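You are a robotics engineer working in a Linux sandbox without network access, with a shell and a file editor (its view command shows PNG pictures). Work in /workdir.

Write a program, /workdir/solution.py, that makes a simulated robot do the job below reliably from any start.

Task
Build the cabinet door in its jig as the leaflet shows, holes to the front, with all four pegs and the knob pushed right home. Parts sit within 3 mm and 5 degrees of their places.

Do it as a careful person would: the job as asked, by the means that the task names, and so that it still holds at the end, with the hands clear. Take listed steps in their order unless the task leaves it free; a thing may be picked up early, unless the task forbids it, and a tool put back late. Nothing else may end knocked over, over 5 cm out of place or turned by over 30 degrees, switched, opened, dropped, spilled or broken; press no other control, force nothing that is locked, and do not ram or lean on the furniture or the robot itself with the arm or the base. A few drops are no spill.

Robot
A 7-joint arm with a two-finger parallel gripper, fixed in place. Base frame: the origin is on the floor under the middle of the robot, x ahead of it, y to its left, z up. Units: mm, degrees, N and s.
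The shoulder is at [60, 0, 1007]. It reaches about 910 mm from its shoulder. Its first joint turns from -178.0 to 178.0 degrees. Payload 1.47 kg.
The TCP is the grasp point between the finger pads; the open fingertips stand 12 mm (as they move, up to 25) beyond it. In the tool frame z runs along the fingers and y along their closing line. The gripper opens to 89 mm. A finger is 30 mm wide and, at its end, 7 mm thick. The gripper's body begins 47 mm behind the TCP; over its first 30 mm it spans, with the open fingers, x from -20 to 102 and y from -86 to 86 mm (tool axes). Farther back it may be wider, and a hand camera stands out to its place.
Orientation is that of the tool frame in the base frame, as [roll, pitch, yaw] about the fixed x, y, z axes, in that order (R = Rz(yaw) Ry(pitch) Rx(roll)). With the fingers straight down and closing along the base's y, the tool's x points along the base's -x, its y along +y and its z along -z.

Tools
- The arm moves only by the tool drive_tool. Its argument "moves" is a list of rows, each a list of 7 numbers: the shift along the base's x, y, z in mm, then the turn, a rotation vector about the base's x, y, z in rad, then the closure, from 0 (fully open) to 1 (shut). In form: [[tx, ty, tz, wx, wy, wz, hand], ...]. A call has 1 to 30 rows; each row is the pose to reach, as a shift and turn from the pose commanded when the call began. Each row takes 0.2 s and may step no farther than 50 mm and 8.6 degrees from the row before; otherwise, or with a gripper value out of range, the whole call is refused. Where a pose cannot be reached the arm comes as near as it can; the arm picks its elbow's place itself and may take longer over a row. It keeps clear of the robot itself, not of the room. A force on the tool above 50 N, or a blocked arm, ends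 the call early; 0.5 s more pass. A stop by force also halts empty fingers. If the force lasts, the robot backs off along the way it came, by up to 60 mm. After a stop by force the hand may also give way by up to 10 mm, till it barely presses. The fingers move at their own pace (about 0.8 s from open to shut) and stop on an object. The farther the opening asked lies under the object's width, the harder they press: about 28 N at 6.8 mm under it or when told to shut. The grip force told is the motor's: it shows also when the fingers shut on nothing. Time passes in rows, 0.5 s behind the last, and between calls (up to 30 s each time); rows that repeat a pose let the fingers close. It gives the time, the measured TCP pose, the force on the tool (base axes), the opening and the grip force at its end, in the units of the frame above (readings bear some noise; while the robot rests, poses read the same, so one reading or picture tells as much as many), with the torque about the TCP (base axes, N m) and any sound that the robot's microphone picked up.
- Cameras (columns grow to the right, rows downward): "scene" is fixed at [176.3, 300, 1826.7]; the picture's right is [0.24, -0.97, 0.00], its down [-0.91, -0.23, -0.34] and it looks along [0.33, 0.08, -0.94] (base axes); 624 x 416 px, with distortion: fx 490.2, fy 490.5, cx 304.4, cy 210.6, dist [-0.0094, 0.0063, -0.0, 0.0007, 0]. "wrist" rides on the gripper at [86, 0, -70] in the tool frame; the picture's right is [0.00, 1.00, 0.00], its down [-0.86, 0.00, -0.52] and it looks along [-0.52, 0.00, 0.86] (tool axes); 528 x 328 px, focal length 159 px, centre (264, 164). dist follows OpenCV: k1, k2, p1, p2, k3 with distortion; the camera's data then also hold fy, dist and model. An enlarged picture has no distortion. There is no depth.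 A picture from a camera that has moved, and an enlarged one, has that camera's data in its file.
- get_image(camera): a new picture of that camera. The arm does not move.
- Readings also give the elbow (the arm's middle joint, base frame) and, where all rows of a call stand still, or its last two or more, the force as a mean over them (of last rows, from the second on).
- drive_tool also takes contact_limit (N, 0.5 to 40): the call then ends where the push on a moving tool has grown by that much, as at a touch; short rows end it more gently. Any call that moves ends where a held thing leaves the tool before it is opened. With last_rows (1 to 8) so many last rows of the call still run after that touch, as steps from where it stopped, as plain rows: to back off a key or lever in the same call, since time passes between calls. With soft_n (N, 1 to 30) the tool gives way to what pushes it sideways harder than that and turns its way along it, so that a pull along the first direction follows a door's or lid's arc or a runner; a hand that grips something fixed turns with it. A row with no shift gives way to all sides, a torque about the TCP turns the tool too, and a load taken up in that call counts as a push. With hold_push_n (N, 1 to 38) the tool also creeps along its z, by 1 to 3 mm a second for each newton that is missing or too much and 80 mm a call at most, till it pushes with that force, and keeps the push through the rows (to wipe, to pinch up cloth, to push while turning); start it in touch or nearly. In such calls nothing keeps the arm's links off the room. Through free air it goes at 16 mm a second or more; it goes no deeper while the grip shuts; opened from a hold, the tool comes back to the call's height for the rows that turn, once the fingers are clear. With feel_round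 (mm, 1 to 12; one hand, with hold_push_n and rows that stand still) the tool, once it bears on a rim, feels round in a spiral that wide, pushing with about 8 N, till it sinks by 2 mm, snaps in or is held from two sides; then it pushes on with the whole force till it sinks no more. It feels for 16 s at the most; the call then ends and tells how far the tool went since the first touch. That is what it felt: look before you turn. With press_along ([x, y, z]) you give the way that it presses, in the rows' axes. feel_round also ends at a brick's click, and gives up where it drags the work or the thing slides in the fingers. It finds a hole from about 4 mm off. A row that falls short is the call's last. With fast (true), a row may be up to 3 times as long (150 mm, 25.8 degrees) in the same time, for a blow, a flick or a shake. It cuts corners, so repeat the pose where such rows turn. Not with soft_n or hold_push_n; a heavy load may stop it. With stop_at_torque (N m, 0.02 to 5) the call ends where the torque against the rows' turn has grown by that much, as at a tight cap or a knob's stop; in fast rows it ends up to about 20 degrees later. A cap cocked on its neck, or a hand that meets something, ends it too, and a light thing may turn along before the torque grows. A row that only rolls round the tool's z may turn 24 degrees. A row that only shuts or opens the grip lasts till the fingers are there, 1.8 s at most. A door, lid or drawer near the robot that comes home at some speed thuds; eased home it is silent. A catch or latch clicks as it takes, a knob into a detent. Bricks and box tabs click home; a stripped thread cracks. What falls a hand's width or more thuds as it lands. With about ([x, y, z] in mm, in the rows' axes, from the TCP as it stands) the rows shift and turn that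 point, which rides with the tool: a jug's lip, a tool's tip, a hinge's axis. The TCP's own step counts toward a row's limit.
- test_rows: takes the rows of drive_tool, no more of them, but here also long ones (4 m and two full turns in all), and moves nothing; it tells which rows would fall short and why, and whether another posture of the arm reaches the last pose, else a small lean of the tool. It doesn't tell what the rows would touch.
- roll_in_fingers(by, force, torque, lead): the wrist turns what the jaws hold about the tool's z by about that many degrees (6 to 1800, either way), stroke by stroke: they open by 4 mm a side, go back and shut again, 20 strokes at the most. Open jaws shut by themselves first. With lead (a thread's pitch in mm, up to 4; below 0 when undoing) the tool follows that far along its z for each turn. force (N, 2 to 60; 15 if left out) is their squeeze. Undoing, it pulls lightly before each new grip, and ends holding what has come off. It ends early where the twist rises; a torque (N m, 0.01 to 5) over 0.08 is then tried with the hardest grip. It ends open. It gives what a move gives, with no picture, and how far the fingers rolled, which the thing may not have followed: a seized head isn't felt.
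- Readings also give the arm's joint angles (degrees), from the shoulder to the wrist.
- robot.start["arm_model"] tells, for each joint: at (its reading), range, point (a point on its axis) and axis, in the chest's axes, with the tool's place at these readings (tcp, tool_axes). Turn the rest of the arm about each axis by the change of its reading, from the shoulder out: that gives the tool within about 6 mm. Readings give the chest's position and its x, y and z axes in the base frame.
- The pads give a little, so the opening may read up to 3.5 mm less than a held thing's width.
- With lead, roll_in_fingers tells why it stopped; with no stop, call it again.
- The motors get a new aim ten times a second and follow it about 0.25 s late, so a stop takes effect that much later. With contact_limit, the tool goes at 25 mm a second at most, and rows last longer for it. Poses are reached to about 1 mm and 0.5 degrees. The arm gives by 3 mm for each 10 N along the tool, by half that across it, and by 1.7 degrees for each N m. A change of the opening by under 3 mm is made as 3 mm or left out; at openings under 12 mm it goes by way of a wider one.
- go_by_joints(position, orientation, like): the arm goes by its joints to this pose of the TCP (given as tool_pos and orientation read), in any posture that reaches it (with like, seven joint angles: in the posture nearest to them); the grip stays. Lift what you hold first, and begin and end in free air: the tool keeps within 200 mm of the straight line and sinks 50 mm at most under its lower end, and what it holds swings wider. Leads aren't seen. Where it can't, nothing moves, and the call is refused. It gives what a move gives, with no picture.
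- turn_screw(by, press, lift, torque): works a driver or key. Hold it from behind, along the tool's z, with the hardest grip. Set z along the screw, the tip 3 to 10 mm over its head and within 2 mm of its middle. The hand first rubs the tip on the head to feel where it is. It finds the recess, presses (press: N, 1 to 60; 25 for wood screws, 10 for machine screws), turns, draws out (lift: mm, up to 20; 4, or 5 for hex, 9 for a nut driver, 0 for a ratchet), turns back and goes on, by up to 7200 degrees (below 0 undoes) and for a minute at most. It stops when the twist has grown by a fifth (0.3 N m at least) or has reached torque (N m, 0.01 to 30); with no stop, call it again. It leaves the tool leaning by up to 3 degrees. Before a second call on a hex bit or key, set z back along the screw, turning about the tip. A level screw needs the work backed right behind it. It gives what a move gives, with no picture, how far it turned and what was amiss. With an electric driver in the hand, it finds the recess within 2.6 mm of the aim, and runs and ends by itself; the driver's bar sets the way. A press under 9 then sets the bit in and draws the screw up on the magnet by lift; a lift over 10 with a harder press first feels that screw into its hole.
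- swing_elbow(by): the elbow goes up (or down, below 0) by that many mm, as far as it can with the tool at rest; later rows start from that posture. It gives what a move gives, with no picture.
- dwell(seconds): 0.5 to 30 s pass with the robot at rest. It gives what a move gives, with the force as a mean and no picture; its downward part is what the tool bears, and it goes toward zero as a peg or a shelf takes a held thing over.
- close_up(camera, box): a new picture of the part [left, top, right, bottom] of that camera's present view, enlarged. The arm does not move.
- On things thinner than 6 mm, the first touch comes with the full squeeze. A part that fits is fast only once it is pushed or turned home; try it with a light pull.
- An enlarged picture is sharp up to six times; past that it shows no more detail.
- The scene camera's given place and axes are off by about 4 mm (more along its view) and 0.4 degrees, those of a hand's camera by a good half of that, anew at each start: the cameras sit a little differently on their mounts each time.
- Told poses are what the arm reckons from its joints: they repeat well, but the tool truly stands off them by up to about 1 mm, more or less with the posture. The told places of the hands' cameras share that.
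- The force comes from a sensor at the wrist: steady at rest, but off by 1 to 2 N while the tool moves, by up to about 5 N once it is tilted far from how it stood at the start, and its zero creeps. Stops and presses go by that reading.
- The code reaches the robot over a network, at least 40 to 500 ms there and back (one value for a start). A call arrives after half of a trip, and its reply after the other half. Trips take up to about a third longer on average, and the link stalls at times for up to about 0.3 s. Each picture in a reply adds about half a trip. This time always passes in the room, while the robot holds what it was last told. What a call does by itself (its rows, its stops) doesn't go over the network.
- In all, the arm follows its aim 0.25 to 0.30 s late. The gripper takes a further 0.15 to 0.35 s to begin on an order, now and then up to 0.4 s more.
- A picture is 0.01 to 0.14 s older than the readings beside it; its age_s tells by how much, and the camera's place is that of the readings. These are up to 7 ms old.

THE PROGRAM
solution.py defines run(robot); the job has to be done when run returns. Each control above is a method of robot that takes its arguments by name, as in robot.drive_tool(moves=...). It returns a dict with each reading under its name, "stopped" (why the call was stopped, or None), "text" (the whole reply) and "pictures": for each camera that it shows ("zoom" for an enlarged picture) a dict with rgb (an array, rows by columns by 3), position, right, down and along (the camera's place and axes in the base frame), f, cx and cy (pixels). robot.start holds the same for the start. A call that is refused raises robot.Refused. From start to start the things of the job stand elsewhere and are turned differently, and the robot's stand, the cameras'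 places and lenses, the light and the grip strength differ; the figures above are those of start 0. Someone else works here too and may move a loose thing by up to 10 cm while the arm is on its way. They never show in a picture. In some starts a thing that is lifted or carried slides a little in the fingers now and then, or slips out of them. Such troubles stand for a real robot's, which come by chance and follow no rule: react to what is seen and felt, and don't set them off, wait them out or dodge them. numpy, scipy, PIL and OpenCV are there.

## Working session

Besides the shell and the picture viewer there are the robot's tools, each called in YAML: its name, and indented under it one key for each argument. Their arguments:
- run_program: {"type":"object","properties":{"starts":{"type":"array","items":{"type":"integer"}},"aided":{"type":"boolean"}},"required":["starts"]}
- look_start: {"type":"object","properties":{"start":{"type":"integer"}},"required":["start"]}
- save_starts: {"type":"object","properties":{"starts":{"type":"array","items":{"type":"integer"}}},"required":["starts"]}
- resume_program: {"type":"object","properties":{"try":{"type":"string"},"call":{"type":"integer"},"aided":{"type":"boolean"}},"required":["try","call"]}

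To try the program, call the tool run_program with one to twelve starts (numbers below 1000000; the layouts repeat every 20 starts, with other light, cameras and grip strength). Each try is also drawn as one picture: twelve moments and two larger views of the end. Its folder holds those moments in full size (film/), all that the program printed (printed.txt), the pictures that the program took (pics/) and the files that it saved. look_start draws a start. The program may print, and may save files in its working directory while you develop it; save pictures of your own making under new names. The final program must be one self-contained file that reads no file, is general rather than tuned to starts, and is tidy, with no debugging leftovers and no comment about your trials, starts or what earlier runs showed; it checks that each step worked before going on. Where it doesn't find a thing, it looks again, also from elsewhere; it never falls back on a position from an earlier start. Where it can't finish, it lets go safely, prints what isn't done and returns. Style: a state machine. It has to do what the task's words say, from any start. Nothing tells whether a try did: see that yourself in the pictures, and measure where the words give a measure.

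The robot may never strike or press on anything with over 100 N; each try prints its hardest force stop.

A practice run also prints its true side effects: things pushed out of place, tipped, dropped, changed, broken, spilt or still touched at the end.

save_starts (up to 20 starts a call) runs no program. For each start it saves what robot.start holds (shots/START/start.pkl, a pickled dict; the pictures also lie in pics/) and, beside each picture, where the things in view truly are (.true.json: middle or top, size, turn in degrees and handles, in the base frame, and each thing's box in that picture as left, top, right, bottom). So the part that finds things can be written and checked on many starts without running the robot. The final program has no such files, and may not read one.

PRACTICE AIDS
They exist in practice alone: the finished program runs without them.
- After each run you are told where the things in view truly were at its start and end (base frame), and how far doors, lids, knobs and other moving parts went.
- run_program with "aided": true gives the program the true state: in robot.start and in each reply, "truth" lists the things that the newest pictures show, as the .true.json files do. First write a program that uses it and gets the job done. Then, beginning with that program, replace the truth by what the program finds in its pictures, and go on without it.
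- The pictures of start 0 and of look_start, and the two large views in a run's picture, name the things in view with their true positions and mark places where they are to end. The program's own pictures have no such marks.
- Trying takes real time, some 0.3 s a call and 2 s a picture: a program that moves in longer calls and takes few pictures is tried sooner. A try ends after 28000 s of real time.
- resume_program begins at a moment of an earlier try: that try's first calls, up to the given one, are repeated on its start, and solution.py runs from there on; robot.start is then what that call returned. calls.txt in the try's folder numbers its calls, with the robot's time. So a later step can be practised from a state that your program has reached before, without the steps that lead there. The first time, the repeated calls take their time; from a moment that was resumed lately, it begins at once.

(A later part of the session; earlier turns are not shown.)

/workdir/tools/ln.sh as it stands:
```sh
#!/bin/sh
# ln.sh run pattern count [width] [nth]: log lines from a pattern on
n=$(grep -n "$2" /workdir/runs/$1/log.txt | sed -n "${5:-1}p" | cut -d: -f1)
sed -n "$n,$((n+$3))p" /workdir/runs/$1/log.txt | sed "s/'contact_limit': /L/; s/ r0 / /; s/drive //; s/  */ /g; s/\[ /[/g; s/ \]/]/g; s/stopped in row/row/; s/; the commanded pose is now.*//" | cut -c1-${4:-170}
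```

```bash
cd /workdir; cat src/50_arm.py src/25_kit.py src/35_hand.py
```

```text
# ---------------------------------------------------------------------------
# Moving and looking
# ---------------------------------------------------------------------------

class Trouble(Exception):
    """A step did not work."""


class Slip(Trouble):
    """What the fingers held has left them."""


class NoWay(Trouble):
    """The hand can't get to a pose."""


class Limbs:
    """The arm in a posture, as a string of balls."""

    RADIUS = 62.0

    def __init__(self, kinematics, joints):
        self.tool, points, axes = kinematics.forward(joints)
        forearm = points[4] - np.array([[300, 0], [170, 0], [70, 55], [0, 55]]) @ axes[4:6]
        knees = [points[1], points[3], *forearm, apply(self.tool, [0, 0, -270])]
        self.allowed = kinematics.allows(joints, points)
        self.centres = np.vstack([np.linspace(a, b, 4, endpoint=False) for a, b in zip(knees[1:], knees)])

    def clearance(self, things, enough):
        return min(thing.shape.distance(apply(inv(thing.pose), self.centres), enough + self.RADIUS)
                   for thing in things) - self.RADIUS


class Arm:
    """The robot's moves. `aim` is the pose commanded, `pose` the pose measured."""

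    ROOM = 14.0         # the clearance kept on long ways
    STIFFNESS = 2.0     # N a mm, about
    CLUTTER = patch(shift(z=BENCH_TOP + 45), span(4000), span(4000))       # what may lie about unknown
    # Postures on the way: how much of the first joint's and of the others' turns is done, and how far it is raised.
    DETOURS = [None, (0.5, 0.5, 12), (0, 1, 0), (1, 0, 0), (0, 0.5, 20), (1, 0.5, 20)]

    def __init__(self, robot):
        self.robot, self.kinematics = robot, Kinematics(robot.start)
        self.held = None        # the thing in the fingers
        self.in_hand = None     # its pose in tool axes
        self.snapped = False    # a snap has been heard
        self._note(robot.start)
        self.aim, self.closure = self.pose, 0.0
        self.readings = 1       # on how many readings the aim rests

    @property
    def grip(self):
        return Grip(inv(self.in_hand), self.gap)

    def call(self, control, **arguments):
        try:
            return getattr(self.robot, control)(**arguments)
        except self.robot.Refused as refusal:
            raise Trouble(f'{control} was refused: {refusal}') from None

    def _note(self, reply):
        self.pose = shift(*reply['tool_pos'])
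        self.pose[:3, :3] = Rotation.from_euler('xyz', reply['orientation'], degrees=True).as_matrix()
        self.joints, self.force = np.array(reply['joint angles']), np.array(reply['ft_force'])
        self.gap = reply['finger_gap']
        if self.held:
            self.held.pose = self.pose @ self.in_hand

    def _arrive(self, reply, goal):
        """Take in a move's reply; tell whether the move ran to its end."""
        self._note(reply)
        self.snapped |= 'snap' in reply['text']
        touched = 'as much as was asked' in (reply['stopped'] or '')
        if self.held and (self.gap < 2 or 'left the tool' in reply['text']):
            self.aim, self.readings, self.held = self.pose, 0, None
            raise Slip('the part has left the fingers')
        if touched:
            way = six_of(inv(self.aim) @ goal)
            share = six_of(inv(self.aim) @ self.pose)[:3] @ way[:3] / max(way[:3] @ way[:3], 1.0)
            self.aim, self.readings = self.aim @ nudge(share * way), 0
        elif reply['stopped'] or 'out of reach' in reply['text']:
            self.aim, self.readings = self.pose, 0
            raise Trouble(reply['stopped']) if reply['stopped'] else NoWay('a pose is out of reach')
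        else:
            self.aim = goal
        return not touched

    def rest(self):
        """Take the aim, which shifts when the hand gives way to a touch, from how the tool stands in free air."""
        self.readings = min(self.readings + 1, 6)
        self.aim = self.aim @ nudge(six_of(inv(self.aim) @ self.pose) / self.readings)

    def follow(self, poses, limit=None):
        """Go through poses, one a row; False if a touch of `limit` N ended the move."""
        options = {'contact_limit': float(limit)} if limit else {}
        for some in np.array_split(poses, 1 + len(poses) // 25):
            rows = [[*(pose - self.aim)[:3, 3].tolist(), *np.radians(six_of(pose @ inv(self.aim))[3:]).tolist(),
                     self.closure] for pose in some]
            if not self._arrive(self.call('drive_tool', moves=rows, **options), some[-1]):
                return False
        return True

    def drive(self, goal, pace=25.0, limit=None):
        """Go straight to a pose at `pace` mm a row."""
        distance, angle = apart(self.aim, goal)
        shares = np.linspace(0, 1, 2 + int(max(distance / pace, angle / 6)))[1:]
        return self.follow([self.aim @ nudge(share * six_of(inv(self.aim) @ goal)) for share in shares], limit)

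    def shove(self, way, force, far, idle):
        """Push on by up to `far` mm till a force is felt, keeping to the line while the arm bends; then ease off.

        `idle` is the force read in free air. Tells whether the force was reached."""
        start, attitude, pushed = self.pose[:3, 3], turned_like(self.aim), False
        for _ in range(int(far / 2 + force)):
            gone, felt = self.pose[:3, 3] - start, self.force - idle
            pushed = -felt @ way >= force
            if pushed or gone @ way > far:
                break
            aside = np.cross(way, np.cross(0.8 * (felt / self.STIFFNESS - gone), way)).clip(-1.5, 1.5)
            ahead = np.clip((force + felt @ way) / self.STIFFNESS, 1.5, 3)
            self.drive(shift(*(aside + ahead * way)) @ self.aim)
        self.drive(shift(*self.pose[:3, 3]) @ attitude, 5)
        return pushed

    def swing(self, first, last, straight):
        """Go from one stop (pose, joints) to the next, so that the joints come to stand as it says."""
        misses = [six_of(inv(self.kinematics.forward(joints)[0]) @ pose) for pose, joints in (first, last)]
        way = np.hstack([list(self.kinematics.way(first[1], last[1], 40, straight)), np.linspace(*misses, 40)])

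        def poses(way):
            return [self.kinematics.forward(point[:7])[0] @ nudge(point[7:]) for point in way]

        rows = np.cumsum([0] + [max(np.divide(apart(a, b), [40, 7])) for a, b in itertools.pairwise(poses(way))])
        even = np.linspace(0, rows[-1], 2 + int(rows[-1]))[1:]
        self.follow(poses(np.transpose([np.interp(even, rows, column) for column in way.T])))

    def set_gap(self, gap):
        closure = float(np.clip(1 - gap / FULL_GAP, 0, 1))
        if closure != self.closure:
            self.closure = closure
            self.drive(self.aim)

    def narrow(self, gap, things):
        """Narrow the empty fingers, once they are clear of what may stand between them."""
        def clear(pose):
            return hand_at(pose, gap).clearance(things, 8) >= 8

        if not clear(self.aim):
            self.drive(next(filter(clear, map(first, self._exits(self.aim, self.joints, things))), self.aim))
        self.set_gap(gap)

    def clearance(self, pose, things, enough):
        """The clearance of the hand and of what it holds at a pose, up to `enough`."""
        enough = hand_at(pose, self.gap).clearance(things, enough)
        return Thing(self.held.shape, pose @ self.in_hand).clearance(things, enough) if self.held else enough

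    def _roomy(self, pose, things):
        """Whether the hand is well clear at a pose, and what it holds would be clear after sliding down."""
        return (self.clearance(pose, [self.CLUTTER, *things], self.ROOM) >= self.ROOM
                and not (self.held and self.clearance(shift(z=-25) @ pose, things, 0) < 0))

    def _exits(self, pose, joints, things):
        """The roomy stops (pose, joints) at a pose, straight above it, and above it toward the robot."""
        stops, least = [(pose, joints)], self.clearance(pose, things, 0.5) - 0.5
        for way in (Z, Z - 0.6 * unit(pose[:3, 3] * [1, 1, 0])):
            raised = joints
            for rise in (25, 50, 85, 125, 170, 220, 280):
                above = shift(*(rise * way)) @ pose
                raised = self.kinematics.solve(above, raised, relax=False)
                if raised is None or self.clearance(above, things, 0) < least:
                    break
                stops.append((above, raised))
            else:
                break
        return [stop for stop in stops if self._roomy(stop[0], things)]

    def _swings_freely(self, first, last, straight, things):
        count = 3 + int(np.abs((last - first) * [3, 3, 2, 2, 1.5, 1.5, 1]).max() / 6)
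        path = (Limbs(self.kinematics, joints) for joints in self.kinematics.way(first, last, count, straight))
        return all((limbs.allowed or not straight) and self._roomy(limbs.tool, things)
                   and limbs.clearance(things, self.ROOM) > self.ROOM - 0.1 for limbs in path)

    def _route(self, goal, things):
        """A free way to a pose: its stops (over the present pose, perhaps a detour, over the goal), and if it is straight.

        What is held goes straight if it can, so as to stay over the bench."""
        ups = self._exits(self.aim, self.joints, things)
        postures = sorted(self.kinematics.postures(goal),
                          key=lambda entry: entry[0] + np.abs(entry[1] - self.joints).max() / (30 if self.held else 70))
        for _, posture in postures:
            downs = self._exits(goal, posture, things)
            pairs = sorted(itertools.product(ups, downs), key=lambda pair: pair[0][0][2, 3] + pair[1][0][2, 3])
            manners = [(None, True)] * bool(self.held) + [(detour, False) for detour in self.DETOURS]
            for (detour, straight), (up, down) in itertools.product(manners, pairs):
                stops = [up, down]
                if detour:
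                    slewed, bent, raised = detour
                    between = up[1] + np.r_[slewed, [bent] * 6] * (down[1] - up[1]) - raised * np.eye(7)[1]
                    stops.insert(1, (self.kinematics.forward(between)[0], between))
                if all(self._swings_freely(a[1], b[1], straight, things) for a, b in zip(stops, stops[1:])):
                    return stops, straight
        raise NoWay('there is no free way' if postures else 'a pose is out of reach')

    def travel(self, goal, things):
        """Go to a pose through free air: up, across and down, as low as things allow."""
        self.rest()
        stops, straight = self._route(goal, things)
        if apart(self.aim, stops[0][0])[0] > 1:
            self.drive(stops[0][0])
        for first, last in zip(stops, stops[1:]):
            self.swing(first, last, straight)
        planned, present = (self.kinematics.forward(joints)[1][3] for joints in (stops[-1][1], self.joints))
        if np.linalg.norm(planned - present) > 50 and present[2] < planned[2]:
            with contextlib.suppress(NoWay):
                self._arrive(self.call('swing_elbow', by=float(planned[2] - present[2] + 10)), self.aim)
        self.rest()
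        if apart(self.aim, goal)[0] > 2:
            self.drive(goal, 15)
            self.rest()


class Eyes:
    def __init__(self, robot, arm):
        self.arm = arm
        self.mounts = {'wrist': Mount(sees_arm=False), 'scene': Mount(sees_arm=True)}
        self.whole = {name: View(robot.start['pictures'][name], mount) for name, mount in self.mounts.items()}
        self.on_hand = inv(arm.pose) @ self.whole['wrist'].told
        self.calm = arm.pose    # where the arm is known to have come to rest

    def look(self, camera, points, border=8.0):
        """An enlarged picture of these points and `border` mm round them."""
        arm, whole = self.arm, self.whole[camera]
        if self.calm is not arm.pose:       # a picture is a little old, and might show the end of the last move
            time.sleep(0.3)
            self.calm = arm.pose
        if camera == 'wrist':
            whole.told = arm.pose @ self.on_hand
        pixels, depth = whole.project(np.asarray(points, float))
        room = border * whole.focal[0] / np.maximum(depth[:, None], 50)
        low = (pixels - room).min(axis=0).clip(0, whole.size)
        high = (pixels + room).max(axis=0).clip(0, whole.size)
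        half = whole.size / 2 * np.clip(((high - low) / whole.size).max(), 1 / 6, 0.99)
        middle = np.clip((low + high) / 2, half, whole.size - half)
        frame_box = np.r_[middle - half, middle + half].round().astype(int).tolist()
        picture = arm.call('close_up', camera=camera, box=frame_box)['pictures']['zoom']
        return View(picture, self.mounts[camera], hand_at(arm.pose, arm.gap))


# ---------------------------------------------------------------------------
# The kit. Each part has the axes of the finished door: x to the right,
# y from the front to the back, z up. Fixtures have their origin on the bench.
# ---------------------------------------------------------------------------

BENCH_TOP = 740.0
RAIL_X = 127.5          # end rails and peg holes, from the middle of a stile
PANEL_X = RAIL_X / 2
HOLE_Z = 7.5            # peg holes, from the middle of a stile toward its groove
KNOB_HOLE = np.array([70.0, 0.0, 4.5])
FACE = -9.5             # the door's front
DOOR_GIVE = 0.09        # how far the door leans back under a push, for each mm over the lower pegs
SIDES = (-1, 1)

# Kinds of wood: the ranges of their warmth and redness over those of the grey bench.
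PLYWOOD = np.array([[24, 80], [-3, 20]])
PALE_WOOD = np.array([[14, 40], [2, 9.5]])
PANEL_WOOD = np.array([[21, 48], [5, 12]])
DARK_WOOD = np.array([[21, 75], [9, 24]])


def jig_shape():
    solids = [box(span(330), [-40, 45], [0, 40])]
    for side in SIDES:
        solids += [bevelled(span(40, 60 * side), span(18, -19), [40, 64], 2, 3),
                   bevelled(span(40, 60 * side), span(30, 25), [40, 80], 2, 3),
                   bevelled(span(14, 158 * side), span(40), [40, 56], 2, 3)]
    return Shape(solids, wood=PLYWOOD)


def stile_shape(groove_side, more_lines=()):
    holes = [rectangle(span(8.7, RAIL_X * side), [FACE], span(8.7, HOLE_Z * groove_side)) for side in SIDES]
    groove = rectangle(span(283), span(7), [22.5 * groove_side])
    return Shape([box(span(300), span(19), span(45))], [groove, *holes, *more_lines], PALE_WOOD,
                 [box(span(283), span(7), span(40, 12 * groove_side))])


def rail_shape(groove_sides, holed):
    tenons = [bevelled(span(27), span(6), [55 * end, 83 * end], 1.5, 3) for end in SIDES]
    lines = []
    for side in groove_sides:
        lines.append(rectangle([22.5 * side], span(7), span(110))[::2])
        lines += [rectangle([22.5 * side, 14.5 * side], span(7), [55 * end])[1:] for end in SIDES]
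    if holed:
        lines += [rectangle(span(9.3), [3 * side], span(9.3, 70 * end)) for side in SIDES for end in SIDES]
    return Shape([box(span(45), span(19), span(110)), *tenons], lines, PALE_WOOD)


def turned(*profile):
    return Solid(np.vstack([ring(radius, y) for radius, y in profile]))


JIG = jig_shape()
RAIL_RACK = Shape([box(span(80), span(220), [0, 34])], [], PLYWOOD,
                  [box(span(29), span(8, y), [5, 40]) for y in (-80, 0, 80)])
PANEL_RACK = Shape([box(span(120), span(120), [0, 26])], [], PLYWOOD,
                   [box(span(99), span(8, y), [5, 40]) for y in (-35, 35)])
TRAY = Shape([box(span(210), span(40), [0, 8]), box([-105, 45], span(16), [8, 22]), box([60, 105], span(40), [8, 24])],
             [loop(ring(5, 24, 12)[:, [0, 2, 1]] + 82.5 * X)], PLYWOOD, [box(span(10, 82.5), span(10), [10, 30])])
HINGE_STILE = stile_shape(1)
KNOB_STILE = stile_shape(-1, [loop(ring(4.6, FACE, 12) + KNOB_HOLE)])
STILES = (HINGE_STILE, KNOB_STILE)
END_RAIL = rail_shape([1], holed=True)
MIDDLE_RAIL = rail_shape(SIDES, holed=False)
PANEL = Shape([Solid(np.vstack([box_corners(span(96.4), span(6), span(119)),
                                box_corners(span(93.4), span(3), span(125))]))], wood=PANEL_WOOD)
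PEG = Shape([Solid(np.vstack([box_corners(span(8), span(30), span(8)),
                              box_corners(span(5.3), span(34), span(5.3))]))], wood=DARK_WOOD)
KNOB = Shape([turned((8.2, -20.5), (14, -16.5), (14, -7.5), (7.3, -3.5)), turned((7.3, -3.5), (7.3, 4.5)),
              turned((7.3, 4.5), (9, 8.5)), turned((4.25, 8.5), (4.25, 19.3), (3.2, 20.5))],
             wood=DARK_WOOD)

# The holes and grooves that tell a part's sides apart: (middle, outward direction, direction across).
HOLLOWS = {
    HINGE_STILE: [([x, FACE, HOLE_Z], -Y, X) for x in (-RAIL_X, RAIL_X)]
    + [([x, 0, 22.5], Z, Y) for x in (-RAIL_X, 0, RAIL_X)],
    KNOB_STILE: [([x, FACE, -HOLE_Z], -Y, X) for x in (-RAIL_X, RAIL_X)] + [(KNOB_HOLE + FACE * Y, -Y, X)]
    + [([x, 0, -22.5], -Z, Y) for x in (-RAIL_X, 0, RAIL_X)],
    END_RAIL: [([22.5, 0, z], X, Y) for z in (-30, 0, 30)]}


# ---------------------------------------------------------------------------
# The hand, in tool axes
# ---------------------------------------------------------------------------

FULL_GAP = 88.8
LENS = [86, 0, -70]


def fingertip(gap):
    """How far the fingertips stand beyond the TCP: they swing on 55 mm links."""
    return np.sqrt(55 ** 2 - (gap / 2 - 8.9) ** 2) - 30.04


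@functools.lru_cache(maxsize=None)
def hand_shape(gap):
    tip, pad = fingertip(gap), gap / 2
    solids = [Solid(np.vstack([box_corners(span(42), span(106), [-45]),
                               box_corners(span(70), span(110), [-125])])),
              Solid(np.vstack([ring(44, z, 8)[:, [0, 2, 1]] for z in (-125, -300)])),
              Solid(np.vstack([box_corners([70, 111], span(38), [-60, -100]),
                               box_corners([36], span(20), [-125])])),
              box([-57, -30], span(36), [-116, -78])]
    for side in SIDES:
        solids += [box(span(31), [side * pad, side * (pad + 7)], [tip - 46, tip]),
                   box(span(18), [side * (pad + 7), side * (pad + 13)], [tip - 46, tip - 8]),
                   Solid(np.vstack([box_corners(span(30), [side * (pad + 4), side * (pad + 18)], [tip - 40]),
                                    box_corners(span(30), [side * 14, side * (0.6 * pad + 58)], [-62, -95])]))]
    return Shape(solids)


def hand_at(pose, gap):
    return Thing(hand_shape(round(gap)), pose)


def downward(yaw=0.0, tilt=0.0):
    """The hand pointing down with its camera toward -y, then tilted to point toward +y, then yawed."""
    return turn(Z, yaw) @ turn(X, tilt) @ frame(-Y, -X, -Z, [0, 0, 0])
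```

```bash
cd /workdir; sh tools/ln.sh 034_start270 "== grasp knob" 30 170 2; cat tools/drops.py | head -40; python3 tools/drops.py $(ls runs | grep -E '^0(26|27|28|29|30|31|32|33|34)') 2>&1 | tail -70
```

```text
== grasp knob cpu 86 grip w28 c4 gap 44 [-0.01 -0. -1.] HOME
 #404 t620 n1 [0. 0. 0.] -> [450.4 -156.6 86.5] F [0 0 0] gap 44.0 
 #405 t620 n1 [0.7 0.5 0.1] -> [451.3 -156.6 86.5] F [0 0 0] gap 44.0 
 #406 t623 n3 [-0.4 -0.2 -60.] {L8.0} -> [450.5 -156.1 27.2] F [0 0 0] gap 44.0 
 #407 t625 n1 [0. 0. 0.] -> [450.9 -156.3 26.9] F [0 0 0] gap 27.6 
 TRUE wooden knob [443.6 -144.2 11.] y97 t73
 #408 t627 n2 [0. 0. 35.] {L38.0} -> [450.7 -156.5 62.2] F [0 0 -1] gap 27.6 
 TRUE wooden knob [443.6 -145.2 47.] y97 t73
== carry knob cpu 86 
 #409 t628 n2 [-0. -0. 25.] -> [450.6 -156.8 86.8] F [0 0 0] gap 27.6 
 TRUE wooden knob [443.6 -145.2 71.] y97 t73
 #410 t630 n5 [-152.6 49.7 8.] -> [298.4 -107. 95.] F [1 -1 0] gap 27.6 
 TRUE wooden knob [290.6 -95.4 79.] y96 t73
 #411 t632 n6 [-7.4 -6.1 -4.7] r36 -> [290.5 -112.3 91.] F [1 0 0] gap 27.6 
 TRUE wooden knob [290.6 -94.4 80.] y-2 t90
 #412 t634 n7 [-220.6 8. 142.4] -> [69.6 -105.1 232.3] F [1 0 0] gap 0.0 heard: thud / row 7: the held thing left the tool
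 TRUE wooden knob [17.1 -439.8 -430.] y-12 t142
!! TROUBLE the part has left the fingers
== trace_slip knob cpu 86 
 #413 t636 n1 [0. 0. 0.] -> [69.7 -105.1 232.3] F [1 0 0] gap 12.8 heard: thud, thud 
 TRUE wooden knob [-80. -373.9 -718.] y98 t146
 #414 t638 n3 [-0.2 -15.1 47.7] {L25.0} -> [69.3 -120.5 280.4] F [1 0 0] gap 12.8 
== look_around knob cpu 86 
 #415 t642 n13 [-13.1 -0.2 16.6] r90 -> [56.7 -120.2 297.] F [1 0 0] gap 12.8 
 #416 t645 n13 [-16.3 0.7 13.] r90 -> [39.9 -119.3 310.1] F [1 0 0] gap 12.8 
 #417 t646 n1 [0. 0. 0.] -> [39.9 -119.4 310.] F [1 0 0] gap 88.8 
 #421 t648 n4 [-39.9 139.6 10.] r25 -> [-0.1 19.9 320.4] F [0 1 0] gap 88.8 
 #424 t653 n19 [-120. -250. -65.2] r131 -> [-119.8 -230.6 254.1] F [0 0 0] gap 88.8 
 #427 t658 n19 [197.1 56.4 -10.5] r131 -> [77.5 -173.8 244.] F [0 0 -1] gap 88.8 
 #428 t663 n19 [222.8 -56.2 10.7] r131 -> [300.3 -230.5 255.] F [1 0 0] gap 88.8 
 M052 stock 0 mounts [array([-2.2, 2.6, -0.3, 0.1, -0.3, 0.1]), array([-2.9, 3.5, -1.2, -0.1, -0.1, 0.1])] MISSING ['KNOB']
import glob,re
n=0;carries={}
for f in sorted(glob.glob('runs/0*/log.txt')):
    L=open(f).read().splitlines(); 
    if any('own release' in l for l in L): continue
    st='';k=0;t0=0
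    for i,l in enumerate(L):
        if l.startswith('== '): st=' '.join(l.split('cpu')[0].split()[1:])
        if l.startswith('== grasp'): p=st.split()[-1]; carries[p]=carries.get(p,0)+1
        m=re.match(r'   #(\d+) t(\d+).*-> \[([^\]]*)\]',l)
        if m and 'left the tool' in l: print(f.split('/')[1],st,m.group(3).split())
    n+=1
print(n,carries)
011_start0 fit hinge stile ['0.8', '-49.9', '135.7']
014_start6 grasp hinge stile ['4.8', '-75.8', '84.']
016_start6 carry lower left peg ['-84.2', '-97.8', '203.7']
016_start6 carry upper right peg ['-51.3', '-116.9', '204.8']
017_start14 grasp hinge stile ['-17.3', '-80.9', '83.8']
017_start3 carry hinge stile ['0.', '-49.4', '135.7']
017_start4 carry hinge stile ['13.1', '-84.1', '109.5']
023_start23 carry knob stile ['-3.7', '-72.4', '201.6']
023_start25 carry knob stile ['-4.9', '-65.', '227.1']
023_start25 carry knob stile ['0.6', '-114.3', '340.4']
026_start100 carry left rail ['-127.6', '-50.1', '222.7']
026_start100 carry upper left peg ['-89.8', '-114.2', '210.8']
026_start100 carry knob ['365.9', '-147.5', '118.6']
026_start100 carry knob ['43.6', '-107.6', '235.5']
026_start112 carry knob stile ['0.3', '-50.3', '260.3']
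026_start116 carry hinge stile ['-0.8', '-50.4', '118.5']
026_start116 carry knob ['381.', '-120.9', '93.4']
026_start117 carry knob ['4.', '-125.5', '99.4']
027_start117 carry left panel ['264.3', '-45.3', '279.']
028_start141 carry lower left peg ['21.4', '-127.5', '184.4']
028_start141 carry upper right peg ['110.8', '-131.1', '89.3']
028_start141 carry knob ['100.7', '-116.2', '59.9']
028_start145 carry left rail ['-127.4', '-49.8', '222.7']
028_start145 carry knob stile ['3.', '-98.5', '188.']
028_start145 carry knob stile ['2.5', '-76.7', '208.1']
028_start150 grasp right rail ['-245.5', '19.7', '172.3']
028_start150 carry upper left peg ['157.7', '-114.9', '127.7']
029_start157 approach left panel ['161.3', '-55.', '258.']
029_start157 fit knob ['100.4', '-145.9', '69.9']
029_start163 carry left panel ['-64.1', '-50.6', '333.6']
032_start223 carry left panel ['-45.', '-50.1', '322.6']
033_start253 carry knob stile ['-4.9', '-125.4', '166.3']
92 {'stile': 145, 'rail': 204, 'panel': 130, 'peg': 241, 'knob': 70}
```

```bash
cd /workdir; for r in 026_start100 026_start116 026_start117 028_start141 029_start157; do echo "-- $r"; awk '/^== /{st=$0} /left the tool/ && st ~ /knob cpu/{print prev2; print prev; print; n=4; next} n>0 && /TRUE/{print; n-=2} {prev2=prev; prev=$0}' runs/$r/log.txt | sed "s/'contact_limit': /L/; s/ r0 / /; s/drive //; s/  */ /g; s/\[ /[/g; s/ \]/]/g" | cut -c1-150; done
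```

```text
-- 026_start100
 TRUE wooden knob [372.8 -140.1 67.] y0 t0
== carry knob cpu 172 
 #472 t1132 n1 [-0. -0. 25.] -> [365.9 -147.5 118.6] F [0 -1 1] gap 0.0 stopped in row 1: the held thing left the tool; the commanded pose is now the 
 TRUE wooden knob [472.6 -147.7 25.] y168 t178
 TRUE wooden knob [471.1 -147.7 21.] y168 t180
 #521 t1262 n20 [41. -2.6 -0.4] r138 -> [31. -106.8 235.2] F [0 -1 0] gap 27.7 
 TRUE wooden knob [20. -111.7 210.] y-39 t52
 #522 t1265 n19 [38.8 -2.7 0.] r131 -> [43.6 -107.6 235.5] F [0 -1 0] gap 0.0 heard: thud / stopped in row 7: the held thing left the tool; the comman
 TRUE wooden knob [-369.8 -454.5 -640.] y-26 t103
 TRUE wooden knob [-561. -746.9 -719.] y31 t179
-- 026_start116
 #429 t897 n1 [-0. 0. 25.] -> [429.3 -120.1 89.9] F [0 0 -1] gap 27.6 
 TRUE wooden knob [422.3 -142.4 69.] y-133 t73
 #430 t899 n15 [-229.6 -6.8 8.7] r102 -> [381. -120.9 93.4] F [0 0 0] gap 0.0 stopped in row 4: the held thing left the tool; the commanded pose is no
 TRUE wooden knob [372.1 -308.6 -407.] y177 t96
 TRUE wooden knob [246.2 -539.1 -729.] y132 t73
-- 026_start117
 #406 t786 n2 [-0. 0. 25.] -> [-0.1 -127. 91.4] F [-1 0 1] gap 27.6 
 TRUE wooden knob [0.1 -109.5 71.] y31 t73
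 #407 t788 n18 [24.5 6.3 49.9] r125 -> [4. -125.5 99.4] F [-1 0 1] gap 0.0 stopped in row 4: the held thing left the tool; the commanded pose is now t
 TRUE wooden knob [32.6 -238.2 -7.] y53 t27
 TRUE wooden knob [156.4 -408.6 -729.] y-51 t73
-- 028_start141
 #522 t839 n5 [-190.1 -14.7 13.3] -> [99.6 -117.9 104.8] F [2 -3 0] gap 27.5 
 TRUE wooden knob [100. -111. 93.] y177 t99
 #523 t841 n4 [0.1 0.1 -50.] -> [100.7 -116.2 59.9] F [2 -2 0] gap 0.0 stopped in row 4: the held thing left the tool; the commanded pose is now the m
 TRUE wooden knob [103.4 -168.3 11.] y-171 t73
 TRUE wooden knob [103.4 -168.3 47.] y-171 t73
-- 029_start157
 #584 t1015 n1 [3.8 -3.8 0.] r1 {L6.0} -> [99.7 -147.5 90.8] F [1 1 0] gap 27.5 stops so far: 1, the hardest at 50 N 
 TRUE wooden knob [99.9 -124.2 72.] y30 t73
 #585 t1019 n21 [0. 0. -31.4] {L5.0} -> [100.4 -145.9 69.9] F [1 0 0] gap 0.0 stops so far: 1, the hardest at 50 N / stopped in row 17: the held thing
 TRUE end rail [115.4 -149.7 22.] y-67 t90
 TRUE wooden knob [50.4 -95.9 11.] y-71 t73
```

```bash
cd /workdir; cat src/10_geom.py src/20_solids.py src/30_fit.py
```

```text
import contextlib
import copy
import functools
import itertools
import time
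from dataclasses import dataclass, replace

import cv2
import numpy as np
from scipy import linalg, ndimage
from scipy.spatial import ConvexHull
from scipy.spatial.transform import Rotation


# ---------------------------------------------------------------------------
# Poses: 4 x 4 matrices, in mm; angles in degrees
# ---------------------------------------------------------------------------

X, Y, Z = np.eye(3)


def shift(x=0.0, y=0.0, z=0.0):
    pose = np.eye(4)
    pose[:3, 3] = x, y, z
    return pose


def turn(axis, degrees):
    return nudge([0, 0, 0, *(np.asarray(axis) * degrees)])


def nudge(six):
    """The pose of a shift (first three) and a rotation vector (last three)."""
    pose = shift(*six[:3])
    pose[:3, :3] = cv2.Rodrigues(np.radians(np.array(six[3:], float)))[0]
    return pose


def six_of(pose):
    return np.r_[pose[:3, 3], Rotation.from_matrix(pose[:3, :3]).as_rotvec(degrees=True)]


def inv(pose):
    back = np.eye(4)
    back[:3, :3] = pose[:3, :3].T
    back[:3, 3] = -pose[:3, :3].T @ pose[:3, 3]
    return back


def turned_like(pose):
    return shift(*-pose[:3, 3]) @ pose


def apply(pose, points):
    return np.asarray(points) @ pose[:3, :3].T + pose[:3, 3]


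def frame(x, y, z, origin):
    pose = shift(*origin)
    pose[:3, :3] = Rotation.from_matrix(np.column_stack([x, y, z])).as_matrix()
    return pose


def unit(vector):
    return vector / np.maximum(np.linalg.norm(vector, axis=-1, keepdims=True), 1e-9)


def heading(vector):
    return np.degrees(np.arctan2(vector[1], vector[0]))


def apart(a, b):
    """How far two poses are from each other, in mm and in degrees."""
    six = six_of(inv(a) @ b)
    return np.linalg.norm(six[:3]), np.linalg.norm(six[3:])


# ---------------------------------------------------------------------------
# Shapes: convex solids, and the edges that a camera sees of them
# ---------------------------------------------------------------------------

class Solid:
    """The convex hull of some corners."""

    def __init__(self, corners):
        hull = ConvexHull(corners)
        self.planes = np.unique(hull.equations.round(5), axis=0)
        edges, sides = [], []
        for face, others in enumerate(hull.neighbors):
            for k, other in enumerate(others):
                normals = hull.equations[[face, other], :3]
                if face < other and normals[0] @ normals[1] < 0.9999:
                    edges.append(hull.points[np.delete(hull.simplices[face], k)])
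                    sides.append(normals)
        self.edges, self.sides = np.array(edges), np.array(sides)

    def distance(self, points):
        """About how far points lie outside; below zero inside."""
        return (points @ self.planes[:, :3].T + self.planes[:, 3]).max(axis=-1)

    def entry(self, eye, points):
        """The share of the way from an eye to each point that lies before the solid; 1 if it is not in the way."""
        at_eye = self.planes[:, :3] @ eye + self.planes[:, 3] + 0.08
        at_end = points @ self.planes[:, :3].T + self.planes[:, 3] + 0.08
        crossing = at_eye / (at_eye - at_end + 1e-12)
        enter = np.where(at_eye > 0, np.where(at_end > 0, 2.0, crossing), 0.0).max(axis=1)
        leave = np.where((at_eye <= 0) & (at_end > 0), crossing, 1.0).min(axis=1)
        return np.where((enter > 0) & (enter < leave), enter, 1.0)


def box_corners(x, y, z):
    return np.array(list(itertools.product(x, y, z)), float)


def box(x, y, z):
    return Solid(box_corners(x, y, z))


def span(size, middle=0.0):
    return np.array([middle - size / 2, middle + size / 2])


def bevelled(x, y, z, inset, rise):
    """A box that is bevelled round its face at z[1]."""
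    narrower = np.array([inset, -inset])
    brim = z[1] - np.sign(z[1] - z[0]) * rise
    return Solid(np.vstack([box_corners(x, y, [z[0], brim]),
                            box_corners(x + narrower, y + narrower, [z[1]])]))


def loop(points):
    return np.stack([points, np.roll(points, -1, axis=0)], axis=1)


def rectangle(x, y, z):
    return loop(box_corners(x, y, z)[[0, 1, 3, 2]])


def ring(radius, y, count=24):
    angles = np.arange(count) * 2 * np.pi / count
    return np.column_stack([radius * np.cos(angles), np.full(count, y), radius * np.sin(angles)])


def spread_along(edges, counts):
    """So many points on each edge, and the edge's direction at each."""
    edge = np.repeat(np.arange(len(edges)), counts)
    share = (np.arange(len(edge)) - (np.cumsum(counts) - counts)[edge] + 0.5) / counts[edge]
    runs = edges[edge, 1] - edges[edge, 0]
    return edges[edge, 0] + share[:, None] * runs, unit(runs)


class Shape:
    """Solids, lines on their faces such as the rims of holes, and pockets in which other things may sit."""

    def __init__(self, solids, lines=(), wood=None, pockets=()):
        self.solids, self.lines, self.wood, self.pockets = solids, lines, wood, pockets
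        self.edges = np.concatenate([solid.edges for solid in solids] + list(lines))
        self.sides = np.concatenate([solid.sides for solid in solids] + [0 * line for line in lines])
        self.crease = np.sum(self.sides[:, 0] * self.sides[:, 1], axis=1) < 0.94
        self.lengths = np.linalg.norm(self.edges[:, 1] - self.edges[:, 0], axis=1)
        self.corners = np.unique(self.edges.reshape(-1, 3), axis=0)
        self.low, self.high = self.corners.min(axis=0), self.corners.max(axis=0)
        self.radius = np.linalg.norm(self.corners, axis=1).max()
        self.levers = np.radians(np.linalg.norm((self.high - self.low) * (1 - np.eye(3)), axis=1) / 2)  # mm a degree
        counts = (self.lengths / max(4, self.radius / 50)).astype(int)
        self.skin = np.vstack([self.corners, spread_along(self.edges, counts)[0],
                               *(solid.edges.mean(axis=(0, 1)) for solid in solids if not pockets)])

    def marks(self, spacing, eye):
        """Points on the edges that face an eye, and the edges' directions there."""
        facing = np.einsum('esk,ek->es', self.sides, eye - self.edges[:, 0]) >= 0
        shown = np.where(self.crease, facing.any(axis=1), facing[:, 0] != facing[:, 1])
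        edges = self.edges[shown]
        lengths = np.linalg.norm(np.cross(edges[:, 1] - edges[:, 0], unit(edges.mean(axis=1) - eye)), axis=1)
        return spread_along(edges, np.maximum(1, np.round((lengths / spacing) ** 0.8)).astype(int))

    def distance(self, points, enough):
        """About how far the nearest of some points lies outside, up to `enough`."""
        near = points[np.all((points > self.low - enough) & (points < self.high + enough), axis=1)]
        if not len(near):
            return enough
        distances = np.min([solid.distance(near) for solid in self.solids], axis=0)
        for pocket in self.pockets:
            distances = np.maximum(distances, -pocket.distance(near).clip(0))
        return min(enough, distances.min())


class Thing:
    """A shape at a pose."""

    def __init__(self, shape, pose):
        self.shape, self.pose = shape, pose

    @property
    def place(self):
        return self.pose[:3, 3]

    @property
    def corners(self):
        return apply(self.pose, self.shape.corners)

    def entry(self, eye, points):
        back = inv(self.pose)
        eye, points = apply(back, eye), apply(back, points)
        near = np.linalg.norm(np.cross(unit(points - eye), eye), axis=1) < self.shape.radius + 5
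        shares = np.ones(len(points))
        if near.any():
            shares[near] = np.min([solid.entry(eye, points[near]) for solid in self.shape.solids], axis=0)
        return shares

    def clearance(self, others, enough):
        """About how far the nearest of other things is, up to `enough`; below zero if they overlap."""
        for other in others:
            distance = np.linalg.norm(other.place - self.place)
            if enough > -3 and distance < self.shape.radius + other.shape.radius + enough:
                relative = inv(self.pose) @ other.pose
                enough = self.shape.distance(apply(relative, other.shape.skin), enough)
                enough = other.shape.distance(apply(inv(relative), self.shape.skin), enough)
        return enough


def joined(things, pose):
    """Several things as one, with its origin at a pose."""
    members = [(inv(pose) @ thing.pose, thing.shape) for thing in things]
    solids = [Solid(apply(at, solid.edges.reshape(-1, 3))) for at, shape in members for solid in shape.solids]
    return Thing(Shape(solids, [apply(at, line) for at, shape in members for line in shape.lines]), pose)


# ---------------------------------------------------------------------------
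# Measuring: fitting shapes to the edges in pictures
# ---------------------------------------------------------------------------

def doubt(mm, degrees, pivot=np.eye(4)):
    """The doubt about a pose: standard deviations along and about the axes of a pivot on it."""
    axes, lever = pivot[:3, :3], np.cross(pivot[:3, 3], pivot[:3, :3].T).T
    return np.block([[axes * mm, np.radians(lever * degrees)], [0 * axes, axes * degrees]])


class Mount:
    """What is learnt about a camera: how it sits off its told pose, and the tints that it gives to the bench."""

    def __init__(self, sees_arm):
        self.pose, self.grey, self.sees_arm = np.eye(4), np.zeros(3), sees_arm


class View:
    """A picture with its camera, and the hand as it stood then."""

    def __init__(self, picture, mount, hand=None):
        self.rgb = np.asarray(picture['rgb'])
        self.image = 100 * np.log(cv2.GaussianBlur(self.rgb.astype(np.float32), (0, 0), 0.7) + 25)
        self.told = frame(picture['right'], picture['down'], picture['along'], picture['position'])
        self.mount, self.hand = mount, hand
        self.focal = np.array([picture['f'], picture.get('fy', picture['f'])])
        self.centre = np.array([picture['cx'], picture['cy']])
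        self.size = np.array(self.rgb.shape[1::-1])
        slope = np.linalg.norm(np.gradient(cv2.blur(self.image, (1, 7))[::4], axis=1), axis=2)
        self.grain = max(0.4, float(np.median(slope)))

    @property
    def pose(self):
        return self.told @ self.mount.pose

    def tints(self):
        """The warmth, the redness and the brightness of each pixel."""
        smooth = cv2.GaussianBlur(self.rgb.astype(np.float32), (0, 0), 1.2)
        return 100 * np.log(smooth + 5) @ np.float32([[1, 1.2, 0], [0, -2, 0], [-1, 0.8, 1]])

    def veil(self):
        """One where the white arm is in the picture."""
        warmth, _, brightness = np.moveaxis(self.tints - self.mount.grey, 2, 0)
        white = np.uint8((warmth < 14) & (brightness > 22) & self.mount.sees_arm)
        return cv2.dilate(cv2.erode(white, np.ones((15, 15))), np.ones((21, 21)))

    def learn_grey(self):
        """Take the cooler half of the picture for the bench."""
        tints = self.tints.reshape(-1, 3)
        self.mount.grey = np.median(tints[tints[:, 0] < np.median(tints[:, 0])], axis=0)

    def likeness(self, wood):
        """How much each pixel looks like a kind of wood, from 0 to 1."""
        tints = (self.tints - self.mount.grey)[..., :2]
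        beyond = np.abs(tints - tints.clip(*wood.T)) / [6, 2.5]
        return (1 - beyond.max(axis=2)).clip(0, 1).astype(np.float32)

    def project(self, points):
        """Pixels (counted from the picture's corner) and depths of points."""
        local = apply(inv(self.pose), points)
        depth = np.maximum(local[..., 2], 1e-3)
        return local[..., :2] / depth[..., None] * self.focal + self.centre, depth

    def shows(self, points, things, border=6):
        pixels, depth = self.project(points)
        seen = (depth > 15) & np.all((pixels > border) & (pixels < self.size - border), axis=1)
        seen &= self.read(self.veil, pixels) == 0
        for thing in [*things, self.hand]:
            if seen.any():
                seen[seen] = thing.entry(self.pose[:3, 3], points[seen]) == 1
        return seen

    def read(self, image, pixels):
        """An image's values at these pixels; zero outside it."""
        count = pixels.size // 2
        grid = np.resize((pixels - 0.5).clip(-1e4, 1e4).astype(np.float32), (count // 1000 + 1, 1000, 2))
        values = cv2.remap(image, grid, None, cv2.INTER_LINEAR).reshape(-1, *image.shape[2:])
        return values[:count].reshape(pixels.shape[:-1] + image.shape[2:])


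class Trace:
    """The edges that a view shows within `reach` mm across each visible edge of a thing."""

    PEAKS = 6

    def __init__(self, view, thing, things, reach):
        self.view, self.thing = view, thing
        eye = apply(inv(thing.pose), view.pose[:3, 3])
        spacing = np.clip(5 * np.linalg.norm(eye) / view.focal[0], thing.shape.radius / 100, 8)
        marks, ways = thing.shape.marks(spacing, eye)
        seen = view.shows(apply(thing.pose, marks), [thing] + [t for t in things if t is not thing])
        self.marks, ways = marks[seen], ways[seen]
        self.count = len(self.marks)
        if not self.count:
            return
        self.pixels, depth = view.project(apply(thing.pose, self.marks))
        along = unit(view.project(apply(thing.pose, self.marks + 0.1 * ways))[0] - self.pixels)
        self.across = along[:, ::-1] * [1, -1]
        self.scale = view.focal[0] / depth                   # pixels a mm
        self.blur = np.hypot(0.45, 0.1 * self.scale)         # pixels by which a true edge may be off
        self._find_peaks(along, np.clip(reach * self.scale, 3, 110))

    def _find_peaks(self, along, reach):
        steps = np.arange(-int(reach.max()) - 3, int(reach.max()) + 4)
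        lines = self.pixels[:, None] + steps[:, None] * self.across[:, None]
        profile = np.mean([self.view.read(self.view.image, lines + k * along[:, None])
                           for k in (-3, -1.5, 0, 1.5, 3)], axis=0)
        slope = np.linalg.norm(np.gradient(profile, axis=1), axis=2)
        usable = (np.abs(steps) <= reach[:, None]) & np.all((lines > 4) & (lines < self.view.size - 4), axis=2)
        peaks = slope * (slope == ndimage.maximum_filter1d(slope, 5, axis=1)) * usable
        best = np.argsort(-peaks, axis=1)[:, :self.PEAKS]
        rows = np.arange(self.count)[:, None]
        left, top, right = (slope[rows, (best + k).clip(0, len(steps) - 1)] for k in (-1, 0, 1))
        self.offsets = steps[best] + np.clip(0.5 * (right - left) / (2 * top - left - right + 1e-6), -0.5, 0.5)
        contrast = peaks[rows, best] / self.view.grain
        self.strengths = np.clip(np.log(contrast / 2 + 1e-6) / 2, 0, 1) ** 0.7

    def misses(self):
        """How far each edge found lies from where the present poses put it, in pixels."""
        pixels = self.view.project(apply(self.thing.pose, self.marks))[0]
        return self.offsets - np.sum((pixels - self.pixels) * self.across, axis=1)[:, None]

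    def slopes(self, unknown):
        """How the edges move in the picture as a thing or a mount is nudged."""
        relative = inv(self.view.pose) @ self.thing.pose
        local = apply(relative, self.marks)
        pull = np.column_stack([self.across, -np.sum(self.across * local[:, :2], axis=1) / local[:, 2]])
        pull *= self.scale[:, None]
        if unknown is self.view.mount:
            return -np.hstack([pull, np.radians(np.cross(local, pull))])
        pull = pull @ relative[:3, :3]
        return np.hstack([pull, np.radians(np.cross(self.marks, pull))]) * (unknown is self.thing)


class Fit:
    """The edges of some things in some views, as a linear problem in the unknown poses.

    `doubts` gives the doubt about each unknown."""

    def __init__(self, views, traced, things, doubts, reach):
        self.doubts, self.support, self.share = doubts, 0.0, 0.0
        traces = [Trace(view, thing, things, reach) for view in views for thing in traced]
        traces = [trace for trace in traces if trace.count]
        self.count = sum(trace.count for trace in traces)
        if not self.count:
            return
        self.misses = np.vstack([trace.misses() for trace in traces])
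        self.strengths = np.vstack([trace.strengths for trace in traces])
        self.scale = np.concatenate([trace.scale for trace in traces])
        self.blur = np.concatenate([trace.blur for trace in traces])
        self.foremost = np.concatenate([np.full(trace.count, trace.thing is traced[0]) for trace in traces])
        self.slopes = np.vstack([np.hstack([trace.slopes(unknown) @ spread
                                            for unknown, spread in doubts.items()]) for trace in traces])

    def _match(self, guesses, slack):
        """For each guess and mark: the weight and the miss of the edge that suits it best."""
        width = np.hypot(self.blur, slack * self.scale)
        moved = guesses @ self.slopes.T
        weights = self.strengths * np.exp(-0.25 * ((self.misses - moved[..., None]) / width[:, None]) ** 2)
        return weights.max(axis=2), self.misses[np.arange(self.count), weights.argmax(axis=2)], width

    def settle(self, guesses, slacks, prior):
        """Draw each guess to the edges near it; return the best one."""
        for slack in slacks:
            weights, misses, width = self._match(guesses, slack)
            weighted = (self.slopes * (0.25 * weights / width ** 2)[..., None]).transpose(0, 2, 1)
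            normal = weighted @ self.slopes + np.eye(len(prior))
            guesses = np.linalg.solve(normal, weighted @ misses[..., None] + prior[:, None])[..., 0]
        weights = self._match(guesses, 0)[0]
        best = np.argmax(weights.sum(axis=1) - 0.5 * np.sum((guesses - prior) ** 2, axis=1))
        told = self.slopes / self.blur[:, None]
        least = linalg.eigvalsh(told.T * weights[best] @ told + 0.5 * np.eye(len(prior)),
                                told.T @ told + np.eye(len(prior)))[0]
        self.support = (2 * weights[best].mean() + least) / 3
        self.share = weights[best] @ self.foremost / (self.foremost.sum() + 1)
        self.covariance = np.linalg.inv(normal[best])
        return guesses[best]

    def _sift(self, start, strays, slack):
        """Settle a guess and the most promising of some that stray from it."""
        guesses = np.vstack([start, start + strays])
        scores = np.concatenate([self._match(some, slack)[0].sum(axis=1) for some in np.array_split(guesses, 20)])
        chosen = guesses[np.r_[0, np.argsort(-scores)[:2 + len(strays) // 50]]]
        return self.settle(chosen, slack * np.array([1.5, 1, 1, 0.7, 0.5, 0.35, 0.2, 0.1, 0, 0]), 0 * start)

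    def search(self, slack):
        """The best of many guesses: from all over the range of doubt, then from along the first unknown's axes."""
        axes = np.eye(self.slopes.shape[1])
        best = self._sift(0 * axes[0], np.random.default_rng(0).normal(size=(600, len(axes))), slack)
        return self._sift(best, np.kron(np.linspace(-4.5, 4.5, 36)[:, None], axes[:3]), slack / 6)

    def adopt(self, guess):
        for (unknown, spread), six in zip(self.doubts.items(), guess.reshape(-1, 6)):
            unknown.pose = unknown.pose @ nudge(spread @ six)


def measure(views, traced, things, doubts, reach):
    """Move the unknowns till the traced things fit the views; `things` may hide them.

    Returns the last fit, whose `support` is the share of the edges that were found."""
    done = np.zeros(6 * len(doubts))
    for stage, width in enumerate([reach, min(reach, 2.5), 1.0]):
        fit = Fit(views, traced, things, doubts, width)
        if fit.count < 8:
            break
        if stage == 0:
            guess = fit.search(reach / 8)
        else:
            guess = fit.settle(0 * done[None], width * np.array([0.2, 0.1, 0.05, 0, 0]), -done)
        fit.adopt(guess)
        done += guess
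    return fit
```

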